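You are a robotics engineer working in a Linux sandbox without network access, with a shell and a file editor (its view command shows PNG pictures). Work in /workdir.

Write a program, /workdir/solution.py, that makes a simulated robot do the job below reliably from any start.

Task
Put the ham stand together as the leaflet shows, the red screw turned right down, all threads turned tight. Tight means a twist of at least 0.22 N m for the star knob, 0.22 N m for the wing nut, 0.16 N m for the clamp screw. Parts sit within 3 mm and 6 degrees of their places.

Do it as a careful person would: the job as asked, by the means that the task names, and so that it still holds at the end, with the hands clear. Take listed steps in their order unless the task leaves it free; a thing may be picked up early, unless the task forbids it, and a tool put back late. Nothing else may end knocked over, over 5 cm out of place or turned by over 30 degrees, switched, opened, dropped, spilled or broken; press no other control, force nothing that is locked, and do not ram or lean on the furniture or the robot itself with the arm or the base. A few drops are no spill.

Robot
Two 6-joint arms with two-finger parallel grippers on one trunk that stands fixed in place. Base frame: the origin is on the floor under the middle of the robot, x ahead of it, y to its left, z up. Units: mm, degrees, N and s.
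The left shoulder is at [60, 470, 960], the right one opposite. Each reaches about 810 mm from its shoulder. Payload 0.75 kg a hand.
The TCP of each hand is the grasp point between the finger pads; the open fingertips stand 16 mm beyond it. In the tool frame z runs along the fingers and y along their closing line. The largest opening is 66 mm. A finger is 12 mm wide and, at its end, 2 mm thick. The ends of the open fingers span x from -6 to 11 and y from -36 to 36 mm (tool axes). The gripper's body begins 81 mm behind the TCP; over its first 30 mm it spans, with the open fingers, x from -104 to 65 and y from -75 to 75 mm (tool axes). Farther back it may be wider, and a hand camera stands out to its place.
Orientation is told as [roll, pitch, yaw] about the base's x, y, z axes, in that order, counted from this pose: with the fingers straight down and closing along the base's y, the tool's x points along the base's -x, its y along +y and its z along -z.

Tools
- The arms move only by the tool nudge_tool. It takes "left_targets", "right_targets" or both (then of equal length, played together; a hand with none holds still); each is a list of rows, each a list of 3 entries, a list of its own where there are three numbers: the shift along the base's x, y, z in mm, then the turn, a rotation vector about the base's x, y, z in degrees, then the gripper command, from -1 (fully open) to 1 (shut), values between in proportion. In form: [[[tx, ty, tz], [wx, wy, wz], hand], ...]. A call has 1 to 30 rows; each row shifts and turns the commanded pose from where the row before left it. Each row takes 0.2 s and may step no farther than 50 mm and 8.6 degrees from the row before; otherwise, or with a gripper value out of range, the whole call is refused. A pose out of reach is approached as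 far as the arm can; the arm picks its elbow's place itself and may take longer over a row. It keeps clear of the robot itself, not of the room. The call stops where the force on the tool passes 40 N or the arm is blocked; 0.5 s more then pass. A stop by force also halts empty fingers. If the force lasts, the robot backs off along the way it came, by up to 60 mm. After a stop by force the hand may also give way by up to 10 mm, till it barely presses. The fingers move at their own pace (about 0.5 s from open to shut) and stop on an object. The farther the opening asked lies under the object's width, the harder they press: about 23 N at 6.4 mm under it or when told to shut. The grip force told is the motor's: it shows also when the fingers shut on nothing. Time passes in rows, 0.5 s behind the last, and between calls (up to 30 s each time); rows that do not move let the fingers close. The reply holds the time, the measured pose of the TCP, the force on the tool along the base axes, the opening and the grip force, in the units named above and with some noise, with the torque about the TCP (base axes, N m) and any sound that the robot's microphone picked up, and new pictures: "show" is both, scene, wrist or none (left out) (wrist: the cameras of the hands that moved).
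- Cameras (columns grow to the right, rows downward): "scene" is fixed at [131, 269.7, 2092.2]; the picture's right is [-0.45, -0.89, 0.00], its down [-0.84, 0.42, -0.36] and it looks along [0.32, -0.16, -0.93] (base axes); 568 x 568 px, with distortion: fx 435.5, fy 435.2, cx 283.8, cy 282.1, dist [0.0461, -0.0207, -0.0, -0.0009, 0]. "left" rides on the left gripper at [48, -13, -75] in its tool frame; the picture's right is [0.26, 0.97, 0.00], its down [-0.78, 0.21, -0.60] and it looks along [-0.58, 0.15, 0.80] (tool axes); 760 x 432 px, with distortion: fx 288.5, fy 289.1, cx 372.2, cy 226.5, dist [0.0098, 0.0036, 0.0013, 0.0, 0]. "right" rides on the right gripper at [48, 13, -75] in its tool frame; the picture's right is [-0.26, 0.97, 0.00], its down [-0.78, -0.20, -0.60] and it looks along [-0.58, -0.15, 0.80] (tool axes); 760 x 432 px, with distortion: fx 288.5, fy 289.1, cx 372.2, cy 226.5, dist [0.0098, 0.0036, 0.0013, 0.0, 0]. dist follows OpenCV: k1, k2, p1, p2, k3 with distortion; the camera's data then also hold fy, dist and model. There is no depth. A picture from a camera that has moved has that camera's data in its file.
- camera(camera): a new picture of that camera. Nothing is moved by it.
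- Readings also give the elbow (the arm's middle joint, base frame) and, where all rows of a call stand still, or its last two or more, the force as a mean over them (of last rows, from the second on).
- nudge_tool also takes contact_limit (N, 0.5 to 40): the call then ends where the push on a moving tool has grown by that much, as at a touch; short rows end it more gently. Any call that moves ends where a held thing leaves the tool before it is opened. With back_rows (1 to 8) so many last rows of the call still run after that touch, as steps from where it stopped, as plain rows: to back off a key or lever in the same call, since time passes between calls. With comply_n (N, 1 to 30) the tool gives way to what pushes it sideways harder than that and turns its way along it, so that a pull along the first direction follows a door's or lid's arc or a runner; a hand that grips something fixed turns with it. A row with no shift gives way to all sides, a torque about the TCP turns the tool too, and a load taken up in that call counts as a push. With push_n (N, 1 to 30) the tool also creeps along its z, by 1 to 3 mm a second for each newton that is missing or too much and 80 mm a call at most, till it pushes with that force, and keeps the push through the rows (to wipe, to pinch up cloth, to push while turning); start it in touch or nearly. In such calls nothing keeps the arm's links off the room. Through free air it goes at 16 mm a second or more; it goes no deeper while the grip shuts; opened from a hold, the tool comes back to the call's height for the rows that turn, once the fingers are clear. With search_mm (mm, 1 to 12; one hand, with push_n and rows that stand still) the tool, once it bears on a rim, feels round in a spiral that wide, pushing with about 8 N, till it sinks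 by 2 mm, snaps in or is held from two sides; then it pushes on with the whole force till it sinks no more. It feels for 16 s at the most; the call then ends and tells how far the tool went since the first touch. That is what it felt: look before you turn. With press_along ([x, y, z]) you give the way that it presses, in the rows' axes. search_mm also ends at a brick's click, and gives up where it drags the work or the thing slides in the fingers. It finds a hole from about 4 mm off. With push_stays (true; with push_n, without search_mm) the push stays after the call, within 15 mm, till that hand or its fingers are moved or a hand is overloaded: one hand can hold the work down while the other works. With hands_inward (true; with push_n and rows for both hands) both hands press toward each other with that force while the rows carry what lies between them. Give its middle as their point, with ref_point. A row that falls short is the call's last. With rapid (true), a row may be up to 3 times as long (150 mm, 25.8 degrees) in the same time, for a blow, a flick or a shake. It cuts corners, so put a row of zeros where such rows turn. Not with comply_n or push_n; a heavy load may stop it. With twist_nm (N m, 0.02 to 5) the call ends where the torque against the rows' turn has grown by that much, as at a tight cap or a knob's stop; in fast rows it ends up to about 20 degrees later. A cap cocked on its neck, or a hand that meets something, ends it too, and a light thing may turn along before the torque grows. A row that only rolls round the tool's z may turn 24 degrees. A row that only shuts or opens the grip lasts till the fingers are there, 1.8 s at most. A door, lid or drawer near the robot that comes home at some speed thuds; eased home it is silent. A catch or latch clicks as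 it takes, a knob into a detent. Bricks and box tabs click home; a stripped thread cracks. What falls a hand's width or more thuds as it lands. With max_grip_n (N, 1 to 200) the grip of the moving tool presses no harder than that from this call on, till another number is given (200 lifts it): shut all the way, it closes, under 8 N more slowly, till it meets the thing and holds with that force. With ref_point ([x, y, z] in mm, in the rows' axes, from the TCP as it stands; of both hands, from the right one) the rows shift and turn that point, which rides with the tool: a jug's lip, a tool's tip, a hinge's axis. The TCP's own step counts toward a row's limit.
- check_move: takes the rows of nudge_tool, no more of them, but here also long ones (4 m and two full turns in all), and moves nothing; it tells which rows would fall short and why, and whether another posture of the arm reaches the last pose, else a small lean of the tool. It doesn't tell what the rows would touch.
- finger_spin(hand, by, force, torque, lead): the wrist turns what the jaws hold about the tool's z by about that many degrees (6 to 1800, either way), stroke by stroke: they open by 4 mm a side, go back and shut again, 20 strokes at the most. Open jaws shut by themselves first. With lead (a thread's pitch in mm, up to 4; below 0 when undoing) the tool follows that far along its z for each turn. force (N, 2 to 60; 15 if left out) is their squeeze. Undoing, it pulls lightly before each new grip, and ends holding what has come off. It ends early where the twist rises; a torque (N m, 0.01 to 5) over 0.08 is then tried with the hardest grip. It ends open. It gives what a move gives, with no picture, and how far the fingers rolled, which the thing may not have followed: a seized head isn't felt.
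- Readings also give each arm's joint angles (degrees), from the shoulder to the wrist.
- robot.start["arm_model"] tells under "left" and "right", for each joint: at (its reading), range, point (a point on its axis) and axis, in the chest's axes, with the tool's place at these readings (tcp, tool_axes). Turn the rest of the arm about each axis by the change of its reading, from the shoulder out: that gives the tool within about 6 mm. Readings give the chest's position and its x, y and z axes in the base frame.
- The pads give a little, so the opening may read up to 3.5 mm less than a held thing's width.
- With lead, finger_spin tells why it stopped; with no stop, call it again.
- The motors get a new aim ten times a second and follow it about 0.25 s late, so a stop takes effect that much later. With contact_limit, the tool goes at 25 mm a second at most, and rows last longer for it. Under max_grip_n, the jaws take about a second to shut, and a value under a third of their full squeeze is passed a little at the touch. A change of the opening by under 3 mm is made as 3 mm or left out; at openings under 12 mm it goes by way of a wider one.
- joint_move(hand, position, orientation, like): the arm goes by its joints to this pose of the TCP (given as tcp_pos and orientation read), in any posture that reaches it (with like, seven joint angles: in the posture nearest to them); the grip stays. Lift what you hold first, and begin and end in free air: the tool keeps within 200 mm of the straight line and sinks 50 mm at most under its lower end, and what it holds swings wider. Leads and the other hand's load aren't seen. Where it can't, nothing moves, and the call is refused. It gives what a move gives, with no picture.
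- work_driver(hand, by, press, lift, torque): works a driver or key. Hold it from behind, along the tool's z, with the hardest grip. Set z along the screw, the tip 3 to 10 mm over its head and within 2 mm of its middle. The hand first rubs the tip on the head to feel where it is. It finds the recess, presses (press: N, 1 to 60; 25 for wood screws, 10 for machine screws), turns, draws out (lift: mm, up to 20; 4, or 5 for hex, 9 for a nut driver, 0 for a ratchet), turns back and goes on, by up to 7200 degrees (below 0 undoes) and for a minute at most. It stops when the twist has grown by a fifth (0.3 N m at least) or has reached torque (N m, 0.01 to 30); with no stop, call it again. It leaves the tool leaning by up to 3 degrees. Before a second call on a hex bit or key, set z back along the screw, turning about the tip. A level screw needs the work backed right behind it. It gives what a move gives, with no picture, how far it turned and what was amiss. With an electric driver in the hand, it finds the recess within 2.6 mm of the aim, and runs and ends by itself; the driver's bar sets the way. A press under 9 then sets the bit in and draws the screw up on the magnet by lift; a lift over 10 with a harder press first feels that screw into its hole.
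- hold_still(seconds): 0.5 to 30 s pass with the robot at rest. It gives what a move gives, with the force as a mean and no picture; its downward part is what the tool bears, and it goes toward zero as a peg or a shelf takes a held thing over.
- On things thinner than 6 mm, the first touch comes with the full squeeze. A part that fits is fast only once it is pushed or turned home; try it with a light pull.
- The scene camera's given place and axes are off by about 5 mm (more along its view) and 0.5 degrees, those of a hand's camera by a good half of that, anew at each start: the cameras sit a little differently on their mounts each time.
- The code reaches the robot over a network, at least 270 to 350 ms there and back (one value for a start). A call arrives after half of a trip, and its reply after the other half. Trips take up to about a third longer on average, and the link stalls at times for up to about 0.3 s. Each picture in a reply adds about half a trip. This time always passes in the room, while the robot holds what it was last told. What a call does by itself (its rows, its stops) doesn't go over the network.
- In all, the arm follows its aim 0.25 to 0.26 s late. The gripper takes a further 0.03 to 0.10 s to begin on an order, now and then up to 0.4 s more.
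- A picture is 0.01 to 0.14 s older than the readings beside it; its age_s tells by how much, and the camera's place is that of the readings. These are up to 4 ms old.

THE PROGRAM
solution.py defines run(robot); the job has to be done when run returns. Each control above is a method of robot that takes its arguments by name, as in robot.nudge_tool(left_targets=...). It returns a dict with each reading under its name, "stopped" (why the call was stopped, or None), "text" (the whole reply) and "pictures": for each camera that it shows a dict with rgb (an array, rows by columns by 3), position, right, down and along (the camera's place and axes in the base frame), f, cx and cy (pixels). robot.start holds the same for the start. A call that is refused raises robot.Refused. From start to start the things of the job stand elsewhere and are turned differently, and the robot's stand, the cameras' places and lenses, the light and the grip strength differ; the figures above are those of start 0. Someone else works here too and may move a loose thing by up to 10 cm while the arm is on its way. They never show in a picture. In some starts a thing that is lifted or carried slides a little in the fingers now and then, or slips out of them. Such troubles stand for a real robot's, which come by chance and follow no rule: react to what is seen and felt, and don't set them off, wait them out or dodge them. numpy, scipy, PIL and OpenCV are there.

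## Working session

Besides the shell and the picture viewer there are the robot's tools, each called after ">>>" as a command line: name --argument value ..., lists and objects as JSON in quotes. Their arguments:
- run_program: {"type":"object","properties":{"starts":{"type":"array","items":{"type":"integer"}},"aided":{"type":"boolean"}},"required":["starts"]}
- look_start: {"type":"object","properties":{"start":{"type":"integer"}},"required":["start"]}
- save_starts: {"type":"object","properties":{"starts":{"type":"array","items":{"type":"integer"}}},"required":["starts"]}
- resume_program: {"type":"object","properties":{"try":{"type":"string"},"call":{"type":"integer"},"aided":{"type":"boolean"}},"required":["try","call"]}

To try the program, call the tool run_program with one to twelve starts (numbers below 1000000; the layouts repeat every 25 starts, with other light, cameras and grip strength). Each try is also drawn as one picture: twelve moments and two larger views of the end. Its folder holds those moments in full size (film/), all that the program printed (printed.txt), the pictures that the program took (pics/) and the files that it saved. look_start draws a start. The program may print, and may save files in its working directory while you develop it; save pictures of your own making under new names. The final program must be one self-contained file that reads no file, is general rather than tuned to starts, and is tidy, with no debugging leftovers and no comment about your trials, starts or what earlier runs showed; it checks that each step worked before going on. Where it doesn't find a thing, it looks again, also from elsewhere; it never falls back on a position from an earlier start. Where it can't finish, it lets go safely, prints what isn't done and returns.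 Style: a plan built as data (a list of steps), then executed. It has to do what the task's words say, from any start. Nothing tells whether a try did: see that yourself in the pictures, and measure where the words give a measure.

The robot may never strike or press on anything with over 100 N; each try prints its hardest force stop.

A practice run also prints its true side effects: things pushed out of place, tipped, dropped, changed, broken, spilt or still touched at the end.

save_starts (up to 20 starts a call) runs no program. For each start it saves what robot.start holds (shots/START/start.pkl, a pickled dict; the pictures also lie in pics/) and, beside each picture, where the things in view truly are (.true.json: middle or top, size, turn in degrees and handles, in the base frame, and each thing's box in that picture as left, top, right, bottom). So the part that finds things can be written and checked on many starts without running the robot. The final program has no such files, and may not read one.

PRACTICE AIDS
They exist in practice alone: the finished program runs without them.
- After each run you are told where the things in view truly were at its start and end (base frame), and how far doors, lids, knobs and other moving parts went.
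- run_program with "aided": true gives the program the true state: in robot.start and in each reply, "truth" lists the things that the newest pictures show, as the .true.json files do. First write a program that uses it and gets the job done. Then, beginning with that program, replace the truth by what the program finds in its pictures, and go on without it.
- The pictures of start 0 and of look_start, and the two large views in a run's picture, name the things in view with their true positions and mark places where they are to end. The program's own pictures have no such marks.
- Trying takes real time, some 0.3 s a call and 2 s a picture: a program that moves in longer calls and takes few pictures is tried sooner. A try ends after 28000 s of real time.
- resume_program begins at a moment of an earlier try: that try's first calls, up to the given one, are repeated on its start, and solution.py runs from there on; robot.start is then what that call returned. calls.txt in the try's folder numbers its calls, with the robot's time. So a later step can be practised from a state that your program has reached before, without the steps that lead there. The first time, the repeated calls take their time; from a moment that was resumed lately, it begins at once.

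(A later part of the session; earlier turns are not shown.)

```bash
cd /workdir; cat src/80_job.py src/90_plan.py src/95_run.py
```

```text
# ---------------------------------------------------------------------------------------------
# A part in the hand.
# ---------------------------------------------------------------------------------------------
PADS = np.array([(PAD_MIDDLE, side * 12, FINGERTIP - 7) for side in (-1, 1)])
LEVEL = np.diag([1, 1, 0.12])       # weights under which the height hardly counts
SPIRAL = np.array([0.17 * a * np.array([np.cos(a), np.sin(a), 0]) for a in 3.3 * np.sqrt(np.arange(1, 49))])
CIRCLE = np.array([3 * np.array([np.cos(a), np.sin(a), 0]) for a in np.radians(range(0, 721, 60))])


@dataclass
class Held:
    part: Part
    arm: Arm
    pinch: Pinch
    hold: np.ndarray        # the tool in the part's frame
    misses: int = 0         # how often it has failed to go into its seat

    @property
    def pose(self):
        return self.arm.tool @ inverse(self.hold)

    @property
    def load(self):
        return apply(inverse(self.hold), self.part.shape.skin)

    @property
    def has_width(self):
        """Whether the fingers stand as far apart as the pinch should leave them."""
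        return max(self.pinch.width - 6.5, 0.7) < self.arm.opening < self.pinch.width + 5.5

    @property
    def can_be_seated(self):
        lines = twins(self.part.kind)[:, :3, :3] @ unit(np.array(self.pinch.line, float))
        square = abs(lines @ self.hold[:3, 1]).max() > np.cos(np.radians(20 if self.part.shape.symmetry == 6 else 10))
        return square and self.has_width and self.misses < 3

    def check(self, others=()):
        """Fits the part between the fingers, where it may have slid; returns the view."""
        arm, part = self.arm, self.part
        view, tool, part.pose = arm.look(self.pinch.width), arm.tool, self.pose

        def fitted(holds, spread, reaches):
            fits = [refine({part.kind: part.shape}, tool @ inverse(hold), [view], spread, reaches, axes=tool[:3, :3]) for hold in holds]
            judge(part.kind, fits, [view], (), part.centre)
            return max(fits, key=lambda fit: fit.score + 0.02 * (fit is fits[0]))

        fit = fitted((self.hold, *others), (0.7, 0.3, 0.7, 0.7, 1.5, 0.7), (2, 1.2, 0.8))
        if fit.score < 0.8 or displacement(part.kind, fit.pose, part.pose) > 1.5:
            pivots = [about(self.pinch.point, degrees * self.hold[:3, 1]) @ self.hold for degrees in (0, -12, 12, -30, 30, -55, 55)]
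            slid = fitted(pivots, (5, 0.6, 5, 2, 15, 2), (8, 5, 3, 2, 1.2, 0.8))
            fit = slid if slid.score > max(fit.score + 0.04, GOOD_FIT) else fit
        if arm.opening < 0.7 and (self.pinch.width > 4 or fit.score < GOOD_FIT):
            raise Lost('the part has slipped out of the fingers')
        if fit.score > GOOD_FIT:
            part.pose, self.hold = fit.pose, inverse(fit.pose) @ tool
        return view

    def enter(self, step, seat):
        """Feels the part onto its post or into its hole; tells whether it went in."""
        arm, shape, entry = self.arm, self.part.shape, shifted(seat, step.depth * EZ)
        underside = shape.high[2] * (seat[2, 2] < 0)
        noses = apply(inverse(self.hold), [(x, 0, underside) for x in {-step.spread, step.spread}])
        over, goals = shifted(entry, 3.5 * EZ) @ self.hold, apply(entry @ self.hold, noses)
        needed = min(3.5, 0.6 * (step.lead_in or step.depth))

        def sunk():
            return np.min(goals[:, 2] - apply(arm.tool, noses)[:, 2])

        def rub(offsets):
            arm.follow([pressed + arm.wrist_fix(touch, noses, goals + offset, LEVEL) - touch for offset in offsets], free=False)

        arm.slide(over, 6)
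        arm.trim(over, noses, LEVEL, 0.3)
        pressed = arm.solve(shifted(arm.tool, -(7 - sunk()) * EZ))
        arm.follow(np.linspace(arm.joints, pressed, 7)[1:], free=False)
        touch = arm.joints
        for offsets in np.split(np.vstack([np.zeros((4, 3)), SPIRAL]), 13):
            if sunk() < needed:
                rub(offsets)
        if step.shallow:
            pressed = arm.solve(shifted(arm.place(pressed), -3 * EZ))
            rub([*CIRCLE, np.zeros(3)])
        return sunk() >= needed

    def lower(self, drop):
        """Takes the part that has just gone in down to where it is let go; tells whether it got there."""
        goal = drop.pose[2, 3] + drop.fall
        self.arm.slide(shifted(self.arm.tool, (goal - 3 * (drop.fall == 0) - self.pose[2, 3]) * EZ), 7, free=False)
        self.check()
        return self.pose[2, 3] < goal + 5

    def start_thread(self, room):
        """Gives a threaded part its first turn, in the hold that it came in."""
        arm, opening = self.arm, self.pinch.opening
        tools = np.array([about(self.pose[:3, 3], -degrees * EZ) @ arm.tool for degrees in range(0, 121, 6)])
        free = np.cumprod(room.risk(arm, tools, opening) + room.risk(arm, backed(tools, 35), opening) < 16)
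        if free.sum() > 1:
            arm.follow(arm.solve(shifted(tools[free > 0], -2.5 * EZ)), free=False)

    def touch_down(self, drop):
        tool = shifted(drop.pose, drop.fall * EZ) @ self.hold
        self.arm.slide(shifted(tool, 5 * EZ), 8)
        self.arm.slide(shifted(tool, -2 * EZ * (drop.fall == 0)), 3, free=False)


# ---------------------------------------------------------------------------------------------
# Turning a threaded part tight.
# ---------------------------------------------------------------------------------------------
PITCH = 1.25
TURNING = {'nut': (13.5, 46), 'knob': (21.5, 45), 'screw': (38, 41)}    # the height of the grip and the jaws' opening
TWIST_MARGIN = 0.1


def longest_run(free):
    """The last index and the length of the longest stretch of true values in a ring."""
    best, length = (0, 0), 0
    for k, value in enumerate(np.tile(free, 2)):
        length = min(length + 1, len(free)) if value else 0
        best = max(best, (length, -k))
    return -best[1], best[0]


class Thread:
    """A leaning hand swings round the thread's axis, between two bearings: clockwise shut, and back open."""

    def __init__(self, bench, part, step, seat):
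        self.bench, self.part, self.step, self.seat = bench, part, step, seat
        self.grip_height, self.opening = TURNING[part.kind]
        self.height, self.yaw = part.pose[2, 3] - seat[2, 3], heading(part.pose[:3, 0])
        _, self.arm, self.hold, self.first, self.span = max(self.options(), key=lambda option: option[0])
        if self.span < 30:
            raise Trouble('there is no room to turn it')

    def options(self):
        """Ways to turn it: their worth, the arm, the hold, the first bearing and the length of a stroke."""
        room, bearings = self.bench.room(self.part), np.arange(0, 360, 5)
        for arm, tilt in itertools.product(self.bench.arms, range(-60, 61, 6)):
            hold = pose(self.grip_height * EZ, aim(0, tilt)) @ pose((-PAD_MIDDLE, 0, 8.5 - FINGERTIP))
            low, high = (np.array([self.placed(up, bearing) @ hold for bearing in bearings]) for up in (0, self.height))
            risk, wrist = room.risk_along(arm, [low, high, backed(high, 25)], self.opening), arm.solve(low)[:, 3:]
            risk[abs(wrist - np.roll(wrist, 1, 0)).max(1) > 15] = np.inf
            for limit in (3, 5, 8):
                last, length = longest_run(risk < limit)
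                span, spare = 5 * min(length - 1, 36), 5 * max(length - 37, 0) / 2
                yield min(span, 100 + span / 5) - 5 * limit - abs(tilt) / 6, arm, hold, 5 * last - spare, span

    def placed(self, height, bearing):
        return pose(self.seat[:3, 3] + height * EZ, turn(bearing * EZ))

    def tool(self, bearing, sink=0.0):
        return self.placed(self.height - sink, bearing) @ self.hold

    def swing(self, start, stop, sink=0.0, **options):
        count = int(abs(stop - start) / 7.5) + 2
        tools = [self.tool(*how) for how in np.linspace((start, 0), (stop, sink), count)[1:]]
        self.arm.follow(self.arm.solve(np.array(tools)), wait=True, **options)

    def best_start(self):
        """The earliest bearing at which the jaws get a square hold."""
        starts = self.first - np.arange(0, self.span - 20)
        across = abs(wrap(starts - self.yaw, 180))
        fitting = starts[(across < 25) | (across > 78)] if self.part.kind == 'nut' else starts
        return fitting[0] if len(fitting) else self.first

    def watch(self):
        """Fits how far the part has turned and sunk."""
        part, view = self.part, self.arm.look()
        part.pose, blockers = self.placed(self.height, self.yaw), self.bench.blockers(part.centre, part)
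        fits = [refine({part.kind: part.shape}, part.pose @ spun(EZ, yaw), [view], (0.4, 0.4, 2, 0.3, 0.3, 15), (4, 2, 1.2, 0.8), blockers)
                for yaw in np.arange(0, 360 / part.shape.symmetry, 30)]
        judge(part.kind, fits, [view], blockers)
        fit = max(fits, key=lambda fit: fit.score + 0.02 * (fit is fits[0]))
        if presence(part.kind, fit.pose, view, blockers) < 0.25:
            raise Lost('it has come off its thread')
        if fit.score > GOOD_FIT:
            self.height, self.yaw = max(fit.pose[2, 3] - self.seat[2, 3], 0), heading(fit.pose[:3, 0])

    def stroke(self, start):
        """Grips and turns; tells the bearing that it ends at, and whether the twist stopped it."""
        arm, end, stopped = self.arm, self.first - self.span, False
        arm.trim(self.tool(start), PADS, LEVEL, 1.0)
        arm.width = 0
        try:
            self.swing(start, end, min(self.height, PITCH * (start - end) / 360), free=False, twist_nm=self.step.twist + TWIST_MARGIN)
        except Stopped as stop:
            stopped = 'left the tool' not in str(stop)
        end = start + wrap(heading((arm.tool @ inverse(self.hold))[:3, 0]) - start + 90) - 90
        self.yaw, self.height = self.yaw + end - start, max(self.height - PITCH * (start - end) / 360, 0)
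        self.part.pose, arm.width = self.placed(self.height, self.yaw), self.opening
        return end, stopped

    def tighten(self):
        """Strokes until the part is down and its twist has stopped the hand twice running."""
        arm, bearing, stops, turned, top = self.arm, self.best_start(), 0, 0, self.height
        self.bench.go(arm, arm.solve(backed(self.tool(bearing), 25)), self.bench.room(), opening=self.opening)
        try:
            arm.slide(self.tool(bearing), 8)
            for count in itertools.count():
                if self.part.kind == 'nut' or count % 5 == 0 or stops:
                    self.watch()
                if stops >= 2 and self.height < 2.5:
                    return
                if stops >= 6 or count > 150:
                    raise Trouble('it does not turn down')
                if top - self.height < PITCH * turned / 360 / 2 - 2.5:
                    raise Lost('its thread does not take')
                start = self.best_start()
                if abs(start - bearing) > 4:
                    self.swing(bearing, start)
                end, stopped = self.stroke(start)
                stops, turned, bearing = (stops + 1) * stopped, turned + start - end, self.best_start()
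                self.swing(end, bearing)
        finally:
            arm.slide(backed(arm.tool, 25), 8)


# ---------------------------------------------------------------------------------------------
# Carrying out a step.
# ---------------------------------------------------------------------------------------------
class Job(Bench):
    held = None

    def do(self, step):
        """Works until the step is seen to be done, going on from whatever state a mishap leaves."""
        self.shunned, views = [], []
        for _ in range(16):
            try:
                views = views or self.study_seat(step)
                if step.part not in self.parts:
                    step.part = self.next_part(step)
                if not step.part.seated:
                    self.catch_up(step.part)
                    planner = Planner(self.arms, self.room(step.part), step, self.seat(step))
                    self.held = self.held or self.take(step.part, planner)
                    self.deliver(planner, views)
                if step.part.seated and self.confirm(step):
                    if step.twist:
                        Thread(self, step.part, step, self.seat(step)).tighten()
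                    return
            except Trouble as trouble:
                print(f'{step.name}: {trouble}')
                if isinstance(trouble, Lost):
                    self.give_up_on(step)
        raise Trouble('too many tries')

    def give_up_on(self, step):
        """Deals with a part that has gone astray: it may have dropped into its seat, or lie anywhere near."""
        part, dropped, self.held = step.part, self.held, None
        if dropped and norm((part.centre - apply(self.seat(step), part.shape.middle))[:2]) < 12:
            part.seated, part.pose = True, shifted(self.seat(step), (step.depth - step.lead_in) * bool(step.twist) * EZ)
        else:
            self.parts.remove(part)
            self.last_seen[part.kind] = part.centre

    def host(self, step):
        return next((other for other in PLAN if other.kind == step.host), None)

    def seat(self, step):
        host = self.host(step)
        return nearest_twin(host.kind, host.part.pose, host.seat) @ inverse(host.seat) @ step.seat if host else self.board @ step.seat

    def study_seat(self, step):
        """Two close views of the post or hole that a part goes to."""
        views = self.looks_at(apply(self.seat(step), step.depth * EZ), (110, 140, 180), 2)
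        self.fit_seat(step, views)
        return views

    def fit_seat(self, step, views):
        def refitted(model, placement, spread, blockers):
            fit = refine(model, placement, views, spread, (3, 2, 1.2, 1.2), blockers)
            return fit.pose if fit.share > 0.4 and norm(apply(fit.pose @ inverse(placement), place) - place) < 3.5 else placement

        place, host = step.seat[:3, 3], self.host(step)
        self.board = refitted(STAND, np.eye(4), (1.5, 1.5, 0.3, 0.05, 0.05, 0.4), self.blockers(place))
        if host:
            host.part.pose = refitted({host.kind: host.part.shape}, self.board @ host.seat, (1, 1, 0.3, 0.2, 0.2, 1),
                                      self.blockers(place, host.part))

    def next_part(self, step):
        """The loose part of the step's kind that is easiest to build in."""
        if self.missing(step.kind):
            self.search(step.kind)
        loose = [part for part in self.parts if part.kind == step.kind and not part.seated]
        if len(loose) > 1:
            loose.sort(key=lambda part: Planner(self.arms, self.room(part), step, self.seat(step)).pick(part.pose).cost)
        if not loose:
            raise GiveUp('the part is nowhere to be seen')
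        return loose[0]

    def approach(self, part, planner):
        """Brings an open hand before a part and looks until the pick is sure."""
        views = []
        for _ in range(6):
            pick, planned = planner.pick(part.pose), part.pose
            if pick.cost == np.inf:
                self.locate(part, self.looks_at(part.centre, (120, 160, 210), 3))
                raise Trouble('there is no way to take hold of the part')
            arm, before = pick.arm, backed(pick.tool, 40)
            views = [view for view in views if view.arm is arm]
            if not views:
                views = self.looks_at(part.centre, (120, 160, 210), 1, arm, [(before @ arm.mount)[:3, 3]])
                self.locate(part, views)
            if displacement(part.kind, planned, part.pose) < 7:
                with self.shunning(pick.tool):
                    self.go(arm, arm.solve(before), self.room(), opening=pick.opening)
                views.append(arm.look())
                self.locate(part, views)
                motion = part.pose @ inverse(planned)
                pick.tool, pick.pose = motion @ pick.tool, motion @ pick.pose
                if displacement(part.kind, planned, part.pose) < 7 and pick_risk(planner.room, arm, pick.tool[None], pick.opening) < np.inf:
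                    return pick
                self.shunned.append(pick.tool)
        raise Trouble('the views of the part do not agree')

    @contextmanager
    def shunning(self, tool):
        """Keeps later plans away from a tool pose if there is trouble with it now."""
        try:
            yield
        except Trouble:
            self.shunned.append(tool)
            raise

    def take(self, part, planner):
        pick = self.approach(part, planner)
        arm, pinch = pick.arm, pick.grasp.pinch
        with self.shunning(pick.tool):
            try:
                for tool, pace in ((backed(pick.tool, 16), 12), (pick.tool, 6)):
                    arm.slide(tool, pace)
                    if arm.trim(tool, PADS, tool[:3, :3] * (1, 1, 0.35), 0.5) > 3:
                        raise Trouble('the hand is held up')
                arm.grip(0)
                as_it_lay, line = inverse(pick.pose) @ arm.tool, unit(np.array(pinch.line, float))
                squared_up = about(pinch.point, swing(as_it_lay[:3, 1], line * np.sign(line @ as_it_lay[:3, 1]))) @ as_it_lay
                holds = [shifted(hold, hold[:3, 1] * (hold[:3, 1] @ (pinch.point - hold[:3, 3]))) for hold in (squared_up, as_it_lay)]
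                held = Held(part, arm, pinch, holds[0])
                if not held.has_width:
                    raise Trouble('the fingers have missed their hold')
            except Trouble:
                self.withdraw(arm, pick.opening)
                raise
        self.held = held
        arm.slide(shifted(arm.tool, 30 * EZ), 8)
        held.check(holds[1:])
        return held

    def withdraw(self, arm, opening):
        arm.relax()
        arm.grip(opening)
        arm.anchor()
        arm.slide(backed(arm.tool, 35), 8)

    def let_go(self, placement, seated=False):
        held, self.held = self.held, None
        held.part.pose, held.part.seated = placement, seated
        self.withdraw(held.arm, held.pinch.opening)

    def deliver(self, planner, views):
        """Takes the held part to its seat, or to a place for a new hold."""
        held, step, arm = self.held, planner.step, self.held.arm
        if not held.has_width:
            held.check()
        for _ in range(8):
            drop, planned = planner.drop(arm, held.hold, held.pinch, held.can_be_seated), held.hold
            if drop.cost == np.inf:
                raise GiveUp('there is no place to bring the part to')
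            hover = shifted(drop.pose, (step.depth * drop.is_seat + HOVER) * EZ) @ held.hold
            with self.shunning(hover):
                self.go(arm, arm.solve(hover), planner.room, held.load)
            view = held.check()
            if displacement(step.kind, inverse(planned), inverse(held.hold)) > 4:
                continue
            if not drop.is_seat:
                held.touch_down(drop)
                self.shunned.append(arm.tool)
                return self.let_go(drop.rest)
            self.fit_seat(step, views + [view])
            drop.pose = self.seat(step) @ inverse(planner.seat) @ drop.pose
            if self.insert(step, drop, planner.room):
                return self.let_go(held.pose if step.twist else self.seat(step), seated=True)
            held.misses += 1
            arm.slide(hover, 8)
            held.check()
        raise Trouble('the part keeps shifting in the fingers')

    def insert(self, step, drop, room):
        """Puts the held part onto its post or into its hole; tells whether it may be let go."""
        held = self.held
        try:
            if not held.enter(step, drop.pose):
                return False
            if not step.twist:
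                return held.lower(drop)
            held.check()
            if held.pose[2, 3] > drop.pose[2, 3] + step.depth - 0.4 * step.lead_in:
                return False
            held.start_thread(room)
            return True
        except Stopped:
            held.check()
            return False

    def confirm(self, step):
        """Tells whether the step's part is seen in its seat, or on its thread; if not, it counts as loose again."""
        part, seat = step.part, self.seat(step)
        views, blockers = [], self.blockers(part.centre, part)
        for count in (2, 2):
            views += self.looks_at(part.centre, (120, 150, 190), count, unlike=[view.pose[:3, 3] for view in views])
            spread, yaws = ((1, 1, 3, 2, 2, 20), range(0, 360 // part.shape.symmetry, 30)) if step.twist else ((1.5, 1.5, 2, 3, 3, 2), [0])
            fits = [refine({part.kind: part.shape}, part.pose @ spun(EZ, yaw), views, spread, (5, 3, 2, 1.2, 1.2), blockers) for yaw in yaws]
            fit = judge(part.kind, fits, views, blockers)[0]
            if fit.score > GOOD_FIT and step.accepts(inverse(seat) @ fit.pose):
                part.pose = pose(seat[:3, 3] * (1, 1, 0) + fit.pose[2, 3] * EZ, turn(heading(fit.pose[:3, 0]) * EZ)) if step.twist else seat
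                return True
        part.seated = False
        self.locate(part, views)
        return False

    def stand_down(self):
        """Puts down what is still held and takes the hands away."""
        with suppress(Trouble):
            if self.held:
                held, room = self.held, self.room(self.held.part)
                step = next(step for step in PLAN if step.part is held.part)
                drop = Planner(self.arms, room, step, self.seat(step)).drop(held.arm, held.hold, held.pinch, False)
                self.go(held.arm, held.arm.solve(shifted(drop.pose, HOVER * EZ) @ held.hold), room, held.load)
                held.touch_down(drop)
                self.let_go(drop.rest)
        if self.held:
            self.let_go(self.held.pose)
        self.park()


# ---------------------------------------------------------------------------------------------
# The job, in the leaflet's order.
# ---------------------------------------------------------------------------------------------
@dataclass
class Step:
    name: str
    kind: str
    seat: np.ndarray        # the part's pose on the board when it is home
    entry: float            # the height at which its underside meets the post or hole
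    free_fall: float = 0    # from how high over its seat it may be left to slide home
    lead_in: float = 0      # for a thread: how far it goes on before it has to be turned
    twist: float = 0        # for a thread: the twist that makes it tight, N m
    host: str = None        # the part that has its hole, if that is not in the board

    @property
    def depth(self):
        return self.entry - self.seat[2, 3]


def pair(name, kind, x, y, z, entry, **more):
    return [Step(f'{side} {name}', kind, pose((sign * x, y, z)), entry, **more) for side, sign in (('far', 1), ('near', -1))]


PLAN = [
    Step('cradle foot on the studs', 'foot', pose((0, STUD_Y, DECK)), STUD_TOP),
    *pair('wing nut', 'nut', STUD_X, STUD_Y, DECK + 8, STUD_TOP, lead_in=3, twist=0.22),
    Step('cradle in its foot', 'cradle', pose((0, STUD_Y, DECK + 8)), DECK + 28, free_fall=10, host='foot'),
    Step('drip dish in the recess', 'dish', pose((0, RECESS_Y, DECK - 5), turn(90 * EZ)), DECK),
    *pair('steady pin', 'pin', PIN_X, PIN_Y, DECK - 17, DECK),
    *pair('foot ring', 'ring', ROD_X, ROD_Y, DECK, ROD_TOP, free_fall=65),
    *pair('column', 'column', ROD_X, ROD_Y, DECK + 10, ROD_TOP, free_fall=50),
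    Step('yoke on the columns', 'yoke', pose((0, ROD_Y, DECK + 90)), ROD_TOP, free_fall=35),
    *pair('spacer sleeve', 'sleeve', ROD_X, ROD_Y, DECK + 118, ROD_TOP, free_fall=25),
    Step('clamp bar', 'bar', pose((0, ROD_Y, DECK + 148)), ROD_TOP, free_fall=10),
    *pair('star knob', 'knob', ROD_X, ROD_Y, DECK + 160, ROD_TOP, lead_in=6, twist=0.22),
    Step('red clamp screw', 'screw', pose((0, ROD_Y, DECK + 135.5)), DECK + 160, lead_in=4, twist=0.16, host='bar'),
]


def run(robot):
    job, left = Job(robot), list(PLAN)
    try:
        job.survey()
        while left:
            part = job.carry_out(left[0])
            if left[0].twist:
                job.tighten(part, left[0])
            left.pop(0)
        job.park()
    except Trouble as trouble:
        print('Stopped:', trouble)
        print('Not done:', ', '.join(step.name for step in left))
```

```bash
cd /workdir; cat dev_run.py cfg.py mk.sh dev_log.py; cat lab3.py
```

```text
import glob,traceback,sys,copy,resource
cv2.setNumThreads(1)
START=int(os.getcwd().split('start')[-1].split('_')[0]); SPY=JOB=None; SHOTS=[]; TRUTH={}; CUR=[None]
WB=np.r_[np.array(json.load(open('/workdir/boards.json'))[str(START%25)])+[2,-5],900]
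LOG=open('log.txt','w')
def log(*a):
    for f in [LOG]+[sys.stdout]*(a[0] in('FAILED','   !')): print('[%d %.0f]'%(SPY.n,SPY.clock),*[('%.2f'%x if isinstance(x,float) else x) for x in a],flush=True,file=f)
def pv(T): return '(%.1f %.1f %.1f|%.0f %.0f %.0f)'%(*T[:3,3],*turn_vector(T))
def terr(p):
    C=[t for t in SPY.truth if KIND.get(t['name'])==p.kind]
    if not C: return ''
    t=min(C,key=lambda t:norm(t['centre']-WB-p.centre)); return 'truth%+.1f%+.1f%+.1f tilt %d/%.0f'%(*(t['centre']-WB-p.centre),t['tilt'],angle(p.pose[:3,2],EZ))
class Spy:
    def __init__(s,robot): s._r=robot; s.start=robot.start; s.Refused=robot.Refused; s.log=[]; s.n=0; s.clock=robot.start.get('clock',0); s.truth=[]
    def __getattr__(s,name):
        def f(**k):
            r=getattr(s._r,name)(**k); s.n+=1; s.clock=r.get('clock',s.clock)
            if name=='camera': s.truth=r.get('truth',[])
            odd={a:r[a] for a in r if 'reach' in a or 'sound' in a or 'hear' in a}
            if r.get('stopped') and 'twist_nm' not in k or odd: log('   !',r.get('stopped'),odd,sys._getframe(3).f_code.co_name,sys._getframe(4).f_code.co_name)
            s.log.append((s.n,name,k,{a:b for a,b in r.items() if a not in('pictures','truth')})); return r
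        return f
def spy(cls,name):
    def deco(g):
        f=getattr(cls,name); setattr(cls,name,lambda s,*a,**k:g(f,s,*a,**k))
    return deco
@spy(Arm,'look')
def _(f,a):
    v=f(a); fr=sys._getframe(2); tag='<'.join(x.name for x in traceback.extract_stack()[::-1] if x.name not in('_','<lambda>'))[:70]; v.no=len(SHOTS)
    cv2.imwrite('v%03d.jpg'%v.no,v.rgb[...,::-1],[cv2.IMWRITE_JPEG_QUALITY,96]); h=JOB.held
    SHOTS.append(dict(no=v.no,n=SPY.n,tag=tag,step=CUR[0],side=a.side,joints=v.joints,opening=v.opening,pose=v.pose,mount=a.mount,pic=dict(f=v.focus[0],fy=v.focus[1],cx=v.centre[0],cy=v.centre[1],dist=v.dist),truth=SPY.truth,
        parts=[(p.kind,p.pose,p.seated,id(p)) for p in JOB.parts],held=h and (id(h.part),h.hold,dict(h.pinch.__dict__)),board=JOB.board,scenery=JOB.scenery,fits=[]))
    return v
@spy(Bench,'spot')
def _(f,s,kinds,views):
    for v in views: SHOTS[v.no].update(pose=v.pose,mount=v.arm.mount)
    n=len(s.parts); f(s,kinds,views); SPY.truth=[t for v in views for t in SHOTS[v.no]['truth']]
    bad=[(p.kind,p.centre.round(),terr(p)) for p in s.parts[n:] if min([norm(t['centre']-WB-p.centre) for t in SPY.truth if KIND.get(t['name'])==p.kind]+[99])>4 or len(kinds)==1]
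    log('spot',len(views),'views; odd',bad if SPY.truth else [(p.kind,p.centre.round()) for p in s.parts[n:] if len(kinds)==1],'missing',[k for k in KIT if s.missing(k)])
LASTFIT=[None]
_judge=judge
def judge(*a,**k): r=_judge(*a,**k); LASTFIT[0]=r[0]; return r
@spy(Bench,'locate')
def _(f,s,p,views):
    old=p.pose; r=f(s,p,views); SHOTS[views[-1].no]['fits'].append((p.kind,p.pose,r)); log('  locate v%d'%views[-1].no,r,'moved %.1f'%displacement(p.kind,old,p.pose),'%.2f/%.2f'%(LASTFIT[0].share,LASTFIT[0].overlap),terr(p)); return r
@spy(Job,'approach')
def _(f,s,p,*a):
    k=f(s,p,*a); log('  pick',k.arm.side,'at',p.centre.round(),'cost %.1f'%k.cost,'pinch',[i for i,x in enumerate(PINCHES[p.kind]) if x is k.grasp.pinch][0],'tilt %.0f'%angle(k.tool[:3,2],-EZ),'hold',pv(k.grasp.hold)); return k
@spy(Job,'check_hold')
def _(f,s,*a):
    h=s.held; old=h.hold; n=len(SHOTS)
    try: return f(s,*a)
    finally:
        SHOTS[n]['fits'].append((h.part.kind,h.part.pose,'held')); d=inverse(h.hold)@old; fit=refine({h.part.kind:h.part.shape},h.part.pose,[LASTVIEW[0]],[.01]*6,(.8,))
        log('  hold v%d'%n,'open %.1f/%.1f'%(h.arm.opening,h.pinch.width),'shift(tool)',(apply(inverse(h.hold),h.part.shape.middle)-apply(inverse(old),h.part.shape.middle)).round(1),turn_vector(d).round(0),'share %.2f'%fit.share,terr(h.part))
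LASTVIEW=[None]
@spy(Arm,'look')
def _(f,a): LASTVIEW[0]=f(a); return LASTVIEW[0]
@spy(Job,'fit_seat')
def _(f,s,*a): f(s,*a); log('  board',s.board[:3,3].round(1),'yaw %.2f'%turn_vector(s.board)[2],*([pv(s.host(a[0]).pose)] if s.host(a[0]) else []))
@spy(Job,'put_down')
def _(f,s,d): log('  put down',pv(d.pose),'fall',d.fall); f(s,d)
@spy(Job,'enter')
def _(f,s,step,seat,*a):
    n=SPY.n; r=f(s,step,seat,*a); log('  enter',r,'calls',SPY.n-n,'tilt %.0f'%angle(s.held.arm.tool[:3,2],-EZ),'off',pv(inverse(shifted(seat,step.depth*EZ))@s.held.pose),'F',s.held.arm.force); return r
@spy(Job,'let_go')
def _(f,s,*a): log('  let go at',pv(s.held.pose),'F',s.held.arm.force); return f(s,*a)
@spy(Job,'turning_hold')
def _(f,s,*a): r=f(s,*a); log('  turning',r[0].side,'tilt %.0f'%angle(r[1][:3,2],-EZ),r[2:]); return r
@spy(Job,'watch_thread')
def _(f,s,p,v): old=p.pose; f(s,p,v); SHOTS[v.no]['fits'].append((p.kind,p.pose,'thread')); log('  thread v%d'%v.no,'z %.1f->%.1f'%(old[2,3],p.pose[2,3]),'yaw %.0f->%.0f'%(heading(old[:3,0]),heading(p.pose[:3,0])),terr(p))
def save():
    pickle.dump(dict(shots=SHOTS,log=SPY.log,WB=WB),open('rec.pkl','wb'))
def checkpoint(left):
    JOB.arms[0].send([],wait=True); st=dict(JOB.__dict__); st['arms']=[{k:v for k,v in a.__dict__.items() if k!='robot'} for a in JOB.arms]; st['busy']=JOB.busy and JOB.busy.side; st['parts']=[dict(p.__dict__) for p in JOB.parts]; st.pop('held',0); st.pop('robot',0)
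    pickle.dump((st,left,SPY.n),open('ck_%.1f.pkl'%SPY.clock,'wb')); save(); log('CHECKPOINT next',left[:1],'cpu %.0f mem %d'%(time.process_time(),resource.getrusage(0).ru_maxrss/1000))
def run(robot):
    global SPY,JOB
    SPY=Spy(robot); JOB=job=Job(SPY); left=list(STEPS(START))
    try:
        if SPY.clock>0:
            ck=min(glob.glob('/workdir/runs/*_start%d*/ck_*.pkl'%START),key=lambda f:(round(abs(float(f.split('ck_')[1][:-4])-SPY.clock),1),-os.path.getmtime(f))); st,old,SPY.n=pickle.load(open(ck,'rb')); log('resume',ck)
            for a,d in zip(job.arms,st.pop('arms')): a.__dict__.update(d)
            job.__dict__.update(st); job.busy=next((a for a in job.arms if a.side==st['busy']),None); job.parts=[Part(**d) for d in st['parts']]; left=[k for k in left if old and k>=old[0]]
        else: job.survey(); checkpoint(left)
        while left:
            CUR[0]=k=left.pop(0); step=PLAN[int(k)]; log('STEP',k,step.name)
            try: job.do(step)
            except Exception as e:
                log('FAILED',repr(e),'' if isinstance(e,Trouble) else traceback.format_exc(),[x.name for x in traceback.extract_tb(e.__traceback__) if x.name not in('_','<lambda>')])
                if job.held: job.let_go()
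                if not GO_ON: break
            checkpoint(left)
        job.park()
    finally: save()
GO_ON=True
def STEPS(s): return range(7) if s%2==0 else range(7,18)
cd /workdir && python build.py 'src/*.py' dev_log.py dev_run.py "$@" cfg.py >/dev/null && python -c "import ast;ast.parse(open('solution.py').read())" && echo built

import pickle,time,json,os
np.set_printoptions(suppress=True,linewidth=200,precision=2)
class Spy:
    """records what the robot is told and answers"""
    def __init__(s,robot): s._r=robot; s.start=robot.start; s.Refused=robot.Refused; s.log=[]; s.last=robot.start; s.n=0
    def __getattr__(s,name):
        def f(**k):
            r=getattr(s._r,name)(**k); s.last=r; s.n+=1
            odd=[a for a in r if 'reach' in a]
            if r.get('stopped') or odd: print('   !',s.n,r.get('stopped'),odd)
            s.log.append((name,k,{a:b for a,b in r.items() if a not in('pictures','text')})); return r
        return f
def layout_of(start):
    """board centre in the base frame, from the aided truth"""
    for s in range(25):
        T=json.load(open(f'/workdir/shots/{s}/pics/000_scene.true.json'))['things']
        if sum(any(norm(np.subtract(t['centre'],u['centre']))<3 for u in start['truth']) for t in T)>9: return s,np.r_[np.array(json.load(open('/workdir/boards.json'))[str(s)])+[2,-2],900]
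KIND={'column foot ring':'ring','turned column':'column','spacer sleeve':'sleeve','steady pin':'pin','notched yoke':'yoke','clamp bar':'bar','cradle foot':'foot','ham cradle':'cradle','drip dish':'dish','star knob':'knob','wing nut':'nut','clamp screw':'screw'}
# usage: lab3.py RUN...  labels the views of dev runs (rec.pkl) into data/ ; poses kept in runs/RUN/lab.pkl
from label import *
import dev,collections
cv2.setNumThreads(1)
View.border=grad_border
def load(run,R,n):
    v=shot(run,R,n); h=v.shot['held']
    if h and v.opening>h[2]['width']-5: v.opening=max(v.opening,h[2]['width']-.5)
    return v
def pivot(v,T): return inverse(v.pose)@T
def rows_fit(rows,centre,spread,reach,gone=np.zeros(6)):
    slope=np.c_[rows[:,3:6],np.radians(np.cross(rows[:,:3]-centre,rows[:,3:6]))]; off,trust,length,blur=rows[:,6:].T; prior=np.diag(np.array(spread,float)**-2); step=np.zeros(6)
    for tol in (1,.5,.3):
        w=trust*length/10/blur**2/(1+((off-slope@step)/np.maximum(tol*reach,1.2*blur))**2); step=np.linalg.solve(slope.T@(slope*w[:,None])+prior,slope.T@(w*off)-prior@gone)
    return step
def support(kind,T,views,bl):
    r=misfits({kind:PARTS[kind]},T,views,.8,bl)
    return float((r[:,7]/(1+(r[:,6]/(1.5*r[:,9]))**4))@(r[:,8]/r[:,9])/((r[:,8]/r[:,9]).sum()+1e-9))
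def label_run(run):
    R=rec(run); S=R['shots']; WB=R['WB']; N=len(S); first=next(s['no'] for s in S if not s['tag'].startswith('find_board'))
    known=next(s for s in S if s['parts'] and s['step'] is not None); ep=collections.defaultdict(list); seg=collections.Counter(); was={}; keys=[]
    V=cache(lambda n:load(run,R,n)); V=__import__('functools').lru_cache(40)(lambda n:load(run,R,n))
    for s in S[first:]:
        parts=s['parts'] if s['step'] is not None else known['parts']; hid=s['held'] and s['held'][0]; tool=s['pose']@inverse(s['mount']); bel=[]
        for k,T,seated,i in parts:
            if i==hid: T=tool@inverse(s['held'][1])
            for f in s['fits']:
                if f[0]==k and f[2] and norm(f[1][:3,3]-T[:3,3])<40 and (f[2]!='held' or i==hid): T=f[1]
            turning=seated and s['step'] is not None and k==PLAN[int(s['step'])].kind and any(f[2]=='thread' for f in s['fits']) and norm(T[:2,3]-PLAN[int(s['step'])].seat[:2,3])<15
            state=(i==hid,turning and s['no'])
            if was.get(i,state)!=state and not (was[i][1] and not turning): seg[i]+=1
            was[i]=state; bel.append((k,T,i,i==hid))
        tr=[t for t in s['truth'] if t['name'] in KIND]; used=set()
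        for t in tr:
            k=KIND[t['name']]; c=np.array(t['centre'])-WB; C=[b for b in bel if b[0]==k and b[2] not in used]
            b=min(C,key=lambda b:norm(apply(b[1],PARTS[k].middle)-c),default=None)
            if b and norm(apply(b[1],PARTS[k].middle)-c)>30: b=None
            if b: used.add(b[2])
            if b and b[3]: key=('h',k,b[2],seg[b[2]])
            else:
                sig=np.r_[c,t['yaw']*(PARTS[k].symmetry>0 or t['tilt']%180>0),t['tilt']]; key=next((q for q in keys if q[1]==k and abs(wrap(np.array(q[2])-sig)).max()<1.1),None)
                if not key: key=('t',k,tuple(sig)); keys.append(key)
            ep[key].append((s['no'],t,b and b[1]))
        for k,T,i,h in bel:
            if i not in used and sum(KIND[t['name']]==k for t in tr)<KIT[k]: ep[('h' if h else 'b',k,i,seg[i])].append((s['no'],None,T))
    for key,E in list(ep.items()):      # split holds that slid
        if key[0]=='h' and all(t for n,t,T in E):
            c=[apply(inverse(S[n]['pose']),t['centre']-WB) for n,t,T in E]; cut=[0]
            for j in range(1,len(E)):
                if norm(c[j]-np.mean(c[cut[-1]:j],0))>2.6: cut.append(j)
            if len(cut)>1:
                del ep[key]
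                for a,b in zip(cut,cut[1:]+[len(E)]): ep[key+(a,)]=E[a:b]
    stand=[(BOARD,np.eye(4)),(POSTS,np.eye(4)),(FURNITURE,np.eye(4))]; items=collections.defaultdict(list); rough=collections.defaultdict(list)
    for key,E in ep.items():
        for n,t,T in E:
            if T is not None: rough[n].append((key,PARTS[key[1]],T))
    for key,E in ep.items():
        k=key[1]; sh=PARTS[k]; n,t,B=E[-1]; model={k:sh}; loose=t is None
        if key[0]=='h':
            views=[copy_view(V(n)) for n,t,T in E][:8]; cands=[]
            for v in views: v.pose=np.eye(4)
            for n,t,T in E[:8]:
                if t: X=min((nearest_twin(k,X,T) for X in truth_poses(t,WB)),key=lambda X:norm(turn_vector(inverse(X)@T)),default=T); cands.append(inverse(S[n]['pose'])@X)
                else: cands.append(inverse(S[n]['pose'])@T)
            cands=[nearest_twin(k,X,cands[0]) for X in cands]; M=cands[0]
            for j,X in enumerate(cands[1:]): M=blend(M,X,1/(j+2))
            cands=[M,inverse(S[E[0][0]]['pose'])@E[0][2]]; bl=[]; spread=(.5,.5,.7,.7,.7,.7)
        else:
            c=apply(B,sh.middle) if loose else t['centre']-WB; ns=sorted((n for n,_,_ in E),key=lambda n:norm(S[n]['pose'][:3,3]-c)); views=[]
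            for m in ns:
                loc=apply(inverse(S[m]['pose']),c)
                if loc[2]>20 and abs(loc[0])<1.3*loc[2] and -.8*loc[2]<loc[1]<.7*loc[2] and V(m).shows(apply(B if B is not None else pose(c-sh.middle),sh.corners)).mean()>.3: views.append(V(m))
                if len(views)>=7: break
            cands=[B] if loose else truth_poses(t,WB)+([shifted(B,c-apply(B,sh.middle))] if B is not None and t['tilt']%180 and abs(angle(B[:3,2],EZ)-t['tilt'])<4 else [])
            if loose and sh.symmetry and B[2,2]>.95: cands=[B@spun(EZ,a) for a in range(0,360//sh.symmetry,15)]
            bl=stand+[(s2,T) for q,s2,T in rough[ns[0]] if q!=key and q[0]!='h' and norm(T[:3,3]-c)<120]; spread=(.6,.6,.6,.8,.8,.8)
        if loose: spread=(1.5,1.5,1.5,3,3,5)
        fits=[refine(model,X,views,spread,(2.5,1.5,1,.8) if loose else (1.5,1,.8),bl) for X in cands]
        sc=[support(k,f.pose,views,bl)+.04*(j==0 and key[0]=='h') for j,f in enumerate(fits)]; j=int(np.argmax(sc)); T=fits[j].pose
        if os.environ.get('VERB') and (sc[j]<.45 or loose) and views: print(run,key[0],k,E[0][0],E[-1][0],'loose'*loose,'%.2f'%sc[j],flush=True)
        for n,t,_ in E: items[n].append(dict(kind=k,pose=S[n]['pose']@T if key[0]=='h' else T,held=key[0]=='h',loose=loose,score=sc[j]))
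    L0=known['scenery'][0]; TL=fit_rigid(LEAFLET_STAND,L0); out={}
    TL=refine({'leaflet':LEAFLET},TL,[V(n) for n in range(first,first+24,2)],(3,3,.3,.05,.05,1),(5,3,2,1.5)).pose
    board=np.eye(4)
    for n in range(first,N):
        v=copy_view(V(n)); it=items[n]; eye=v.pose[:3,3]; allb=[(PARTS[i['kind']],i['pose']) for i in it]
        near=[i for i in it if norm(i['pose'][:3,3]-eye)<330 and v.shows(apply(i['pose'],PARTS[i['kind']].corners)).any()]
        def others(i): return stand+[(PARTS[o['kind']],o['pose']) for o in near if o is not i]
        if S[n]['step'] is not None:
            P0=v.pose; tot=np.zeros(6)
            for reach in (1.8,1):
                rows=np.vstack([misfits({i['kind']:PARTS[i['kind']]},i['pose'],[v],reach,others(i)) for i in near if not i['held']]+[misfits(STAND,board,[v],reach,[(PARTS[o['kind']],o['pose']) for o in near])])
                rows[:,8]*=np.minimum(1,(120/norm(rows[:,:3]-eye,axis=1))**2); st=rows_fit(rows,eye,(.5,.5,.5,.15,.15,.15),reach,tot); tot+=st; v.pose=inverse(shifted(about(eye,st[3:]),st[:3]))@v.pose
            for i in it:
                if i['held']: i['pose']=v.pose@inverse(P0)@i['pose']
        un=[(Shape([LEAFLET_STAND]),TL)]
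        for i in near:
            sh=PARTS[i['kind']]
            if not i['held'] and norm(i['pose'][:3,3]-eye)<220: i['pose']=refine({i['kind']:sh},i['pose'],[v],(.25,.25,.25,.3,.3,.3),(1,),others(i)).pose
            if i['loose'] and (i['score']<.33 or support(i['kind'],i['pose'],[v],others(i))<.22) or i['kind']=='nut' and i['held'] and i['score']<.52: i['bad']=True; un.append((Shape([box(*zip(sh.middle-sh.radius-3,sh.middle+sh.radius+3))] if sh.radius<30 else [box(*zip(sh.low-8,sh.high+8))]),i['pose']))
        lost=any(sum(i['kind']==k for i in it)<KIT[k] for k in KIT)
        L=render(v,[(i['kind'],PARTS[i['kind']],i['pose']) for i in it]+[('leaflet',LEAFLET,TL)],un,((-150,-660),(280,-50)) if lost else None); out[n]=dict(pose=v.pose,items=it,opening=v.opening)
        busy=S[n]['step'] is not None and PLAN[int(S[n]['step'])].kind
        if not (busy=='nut' and int(run[:3])==14 and n%3): save(f'{run}_{n:03d}',v,L)
    pickle.dump(out,open(f'runs/{run}/lab.pkl','wb'))
def copy_view(v):
    import copy; v.covered; v.clear; return copy.copy(v)
def fit_rigid(A,B):
    a,b=A.mean(0),B.mean(0); U,_,W=np.linalg.svd((B-b).T@(A-a)); Rm=U@np.diag([1,1,np.linalg.det(U@W)])@W; return pose(b-Rm@a,Rm)
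if __name__=='__main__':
    for run in sys.argv[1:]: t0=time.time(); label_run(run.split('/')[-1]); print(run,int(time.time()-t0),flush=True)
```

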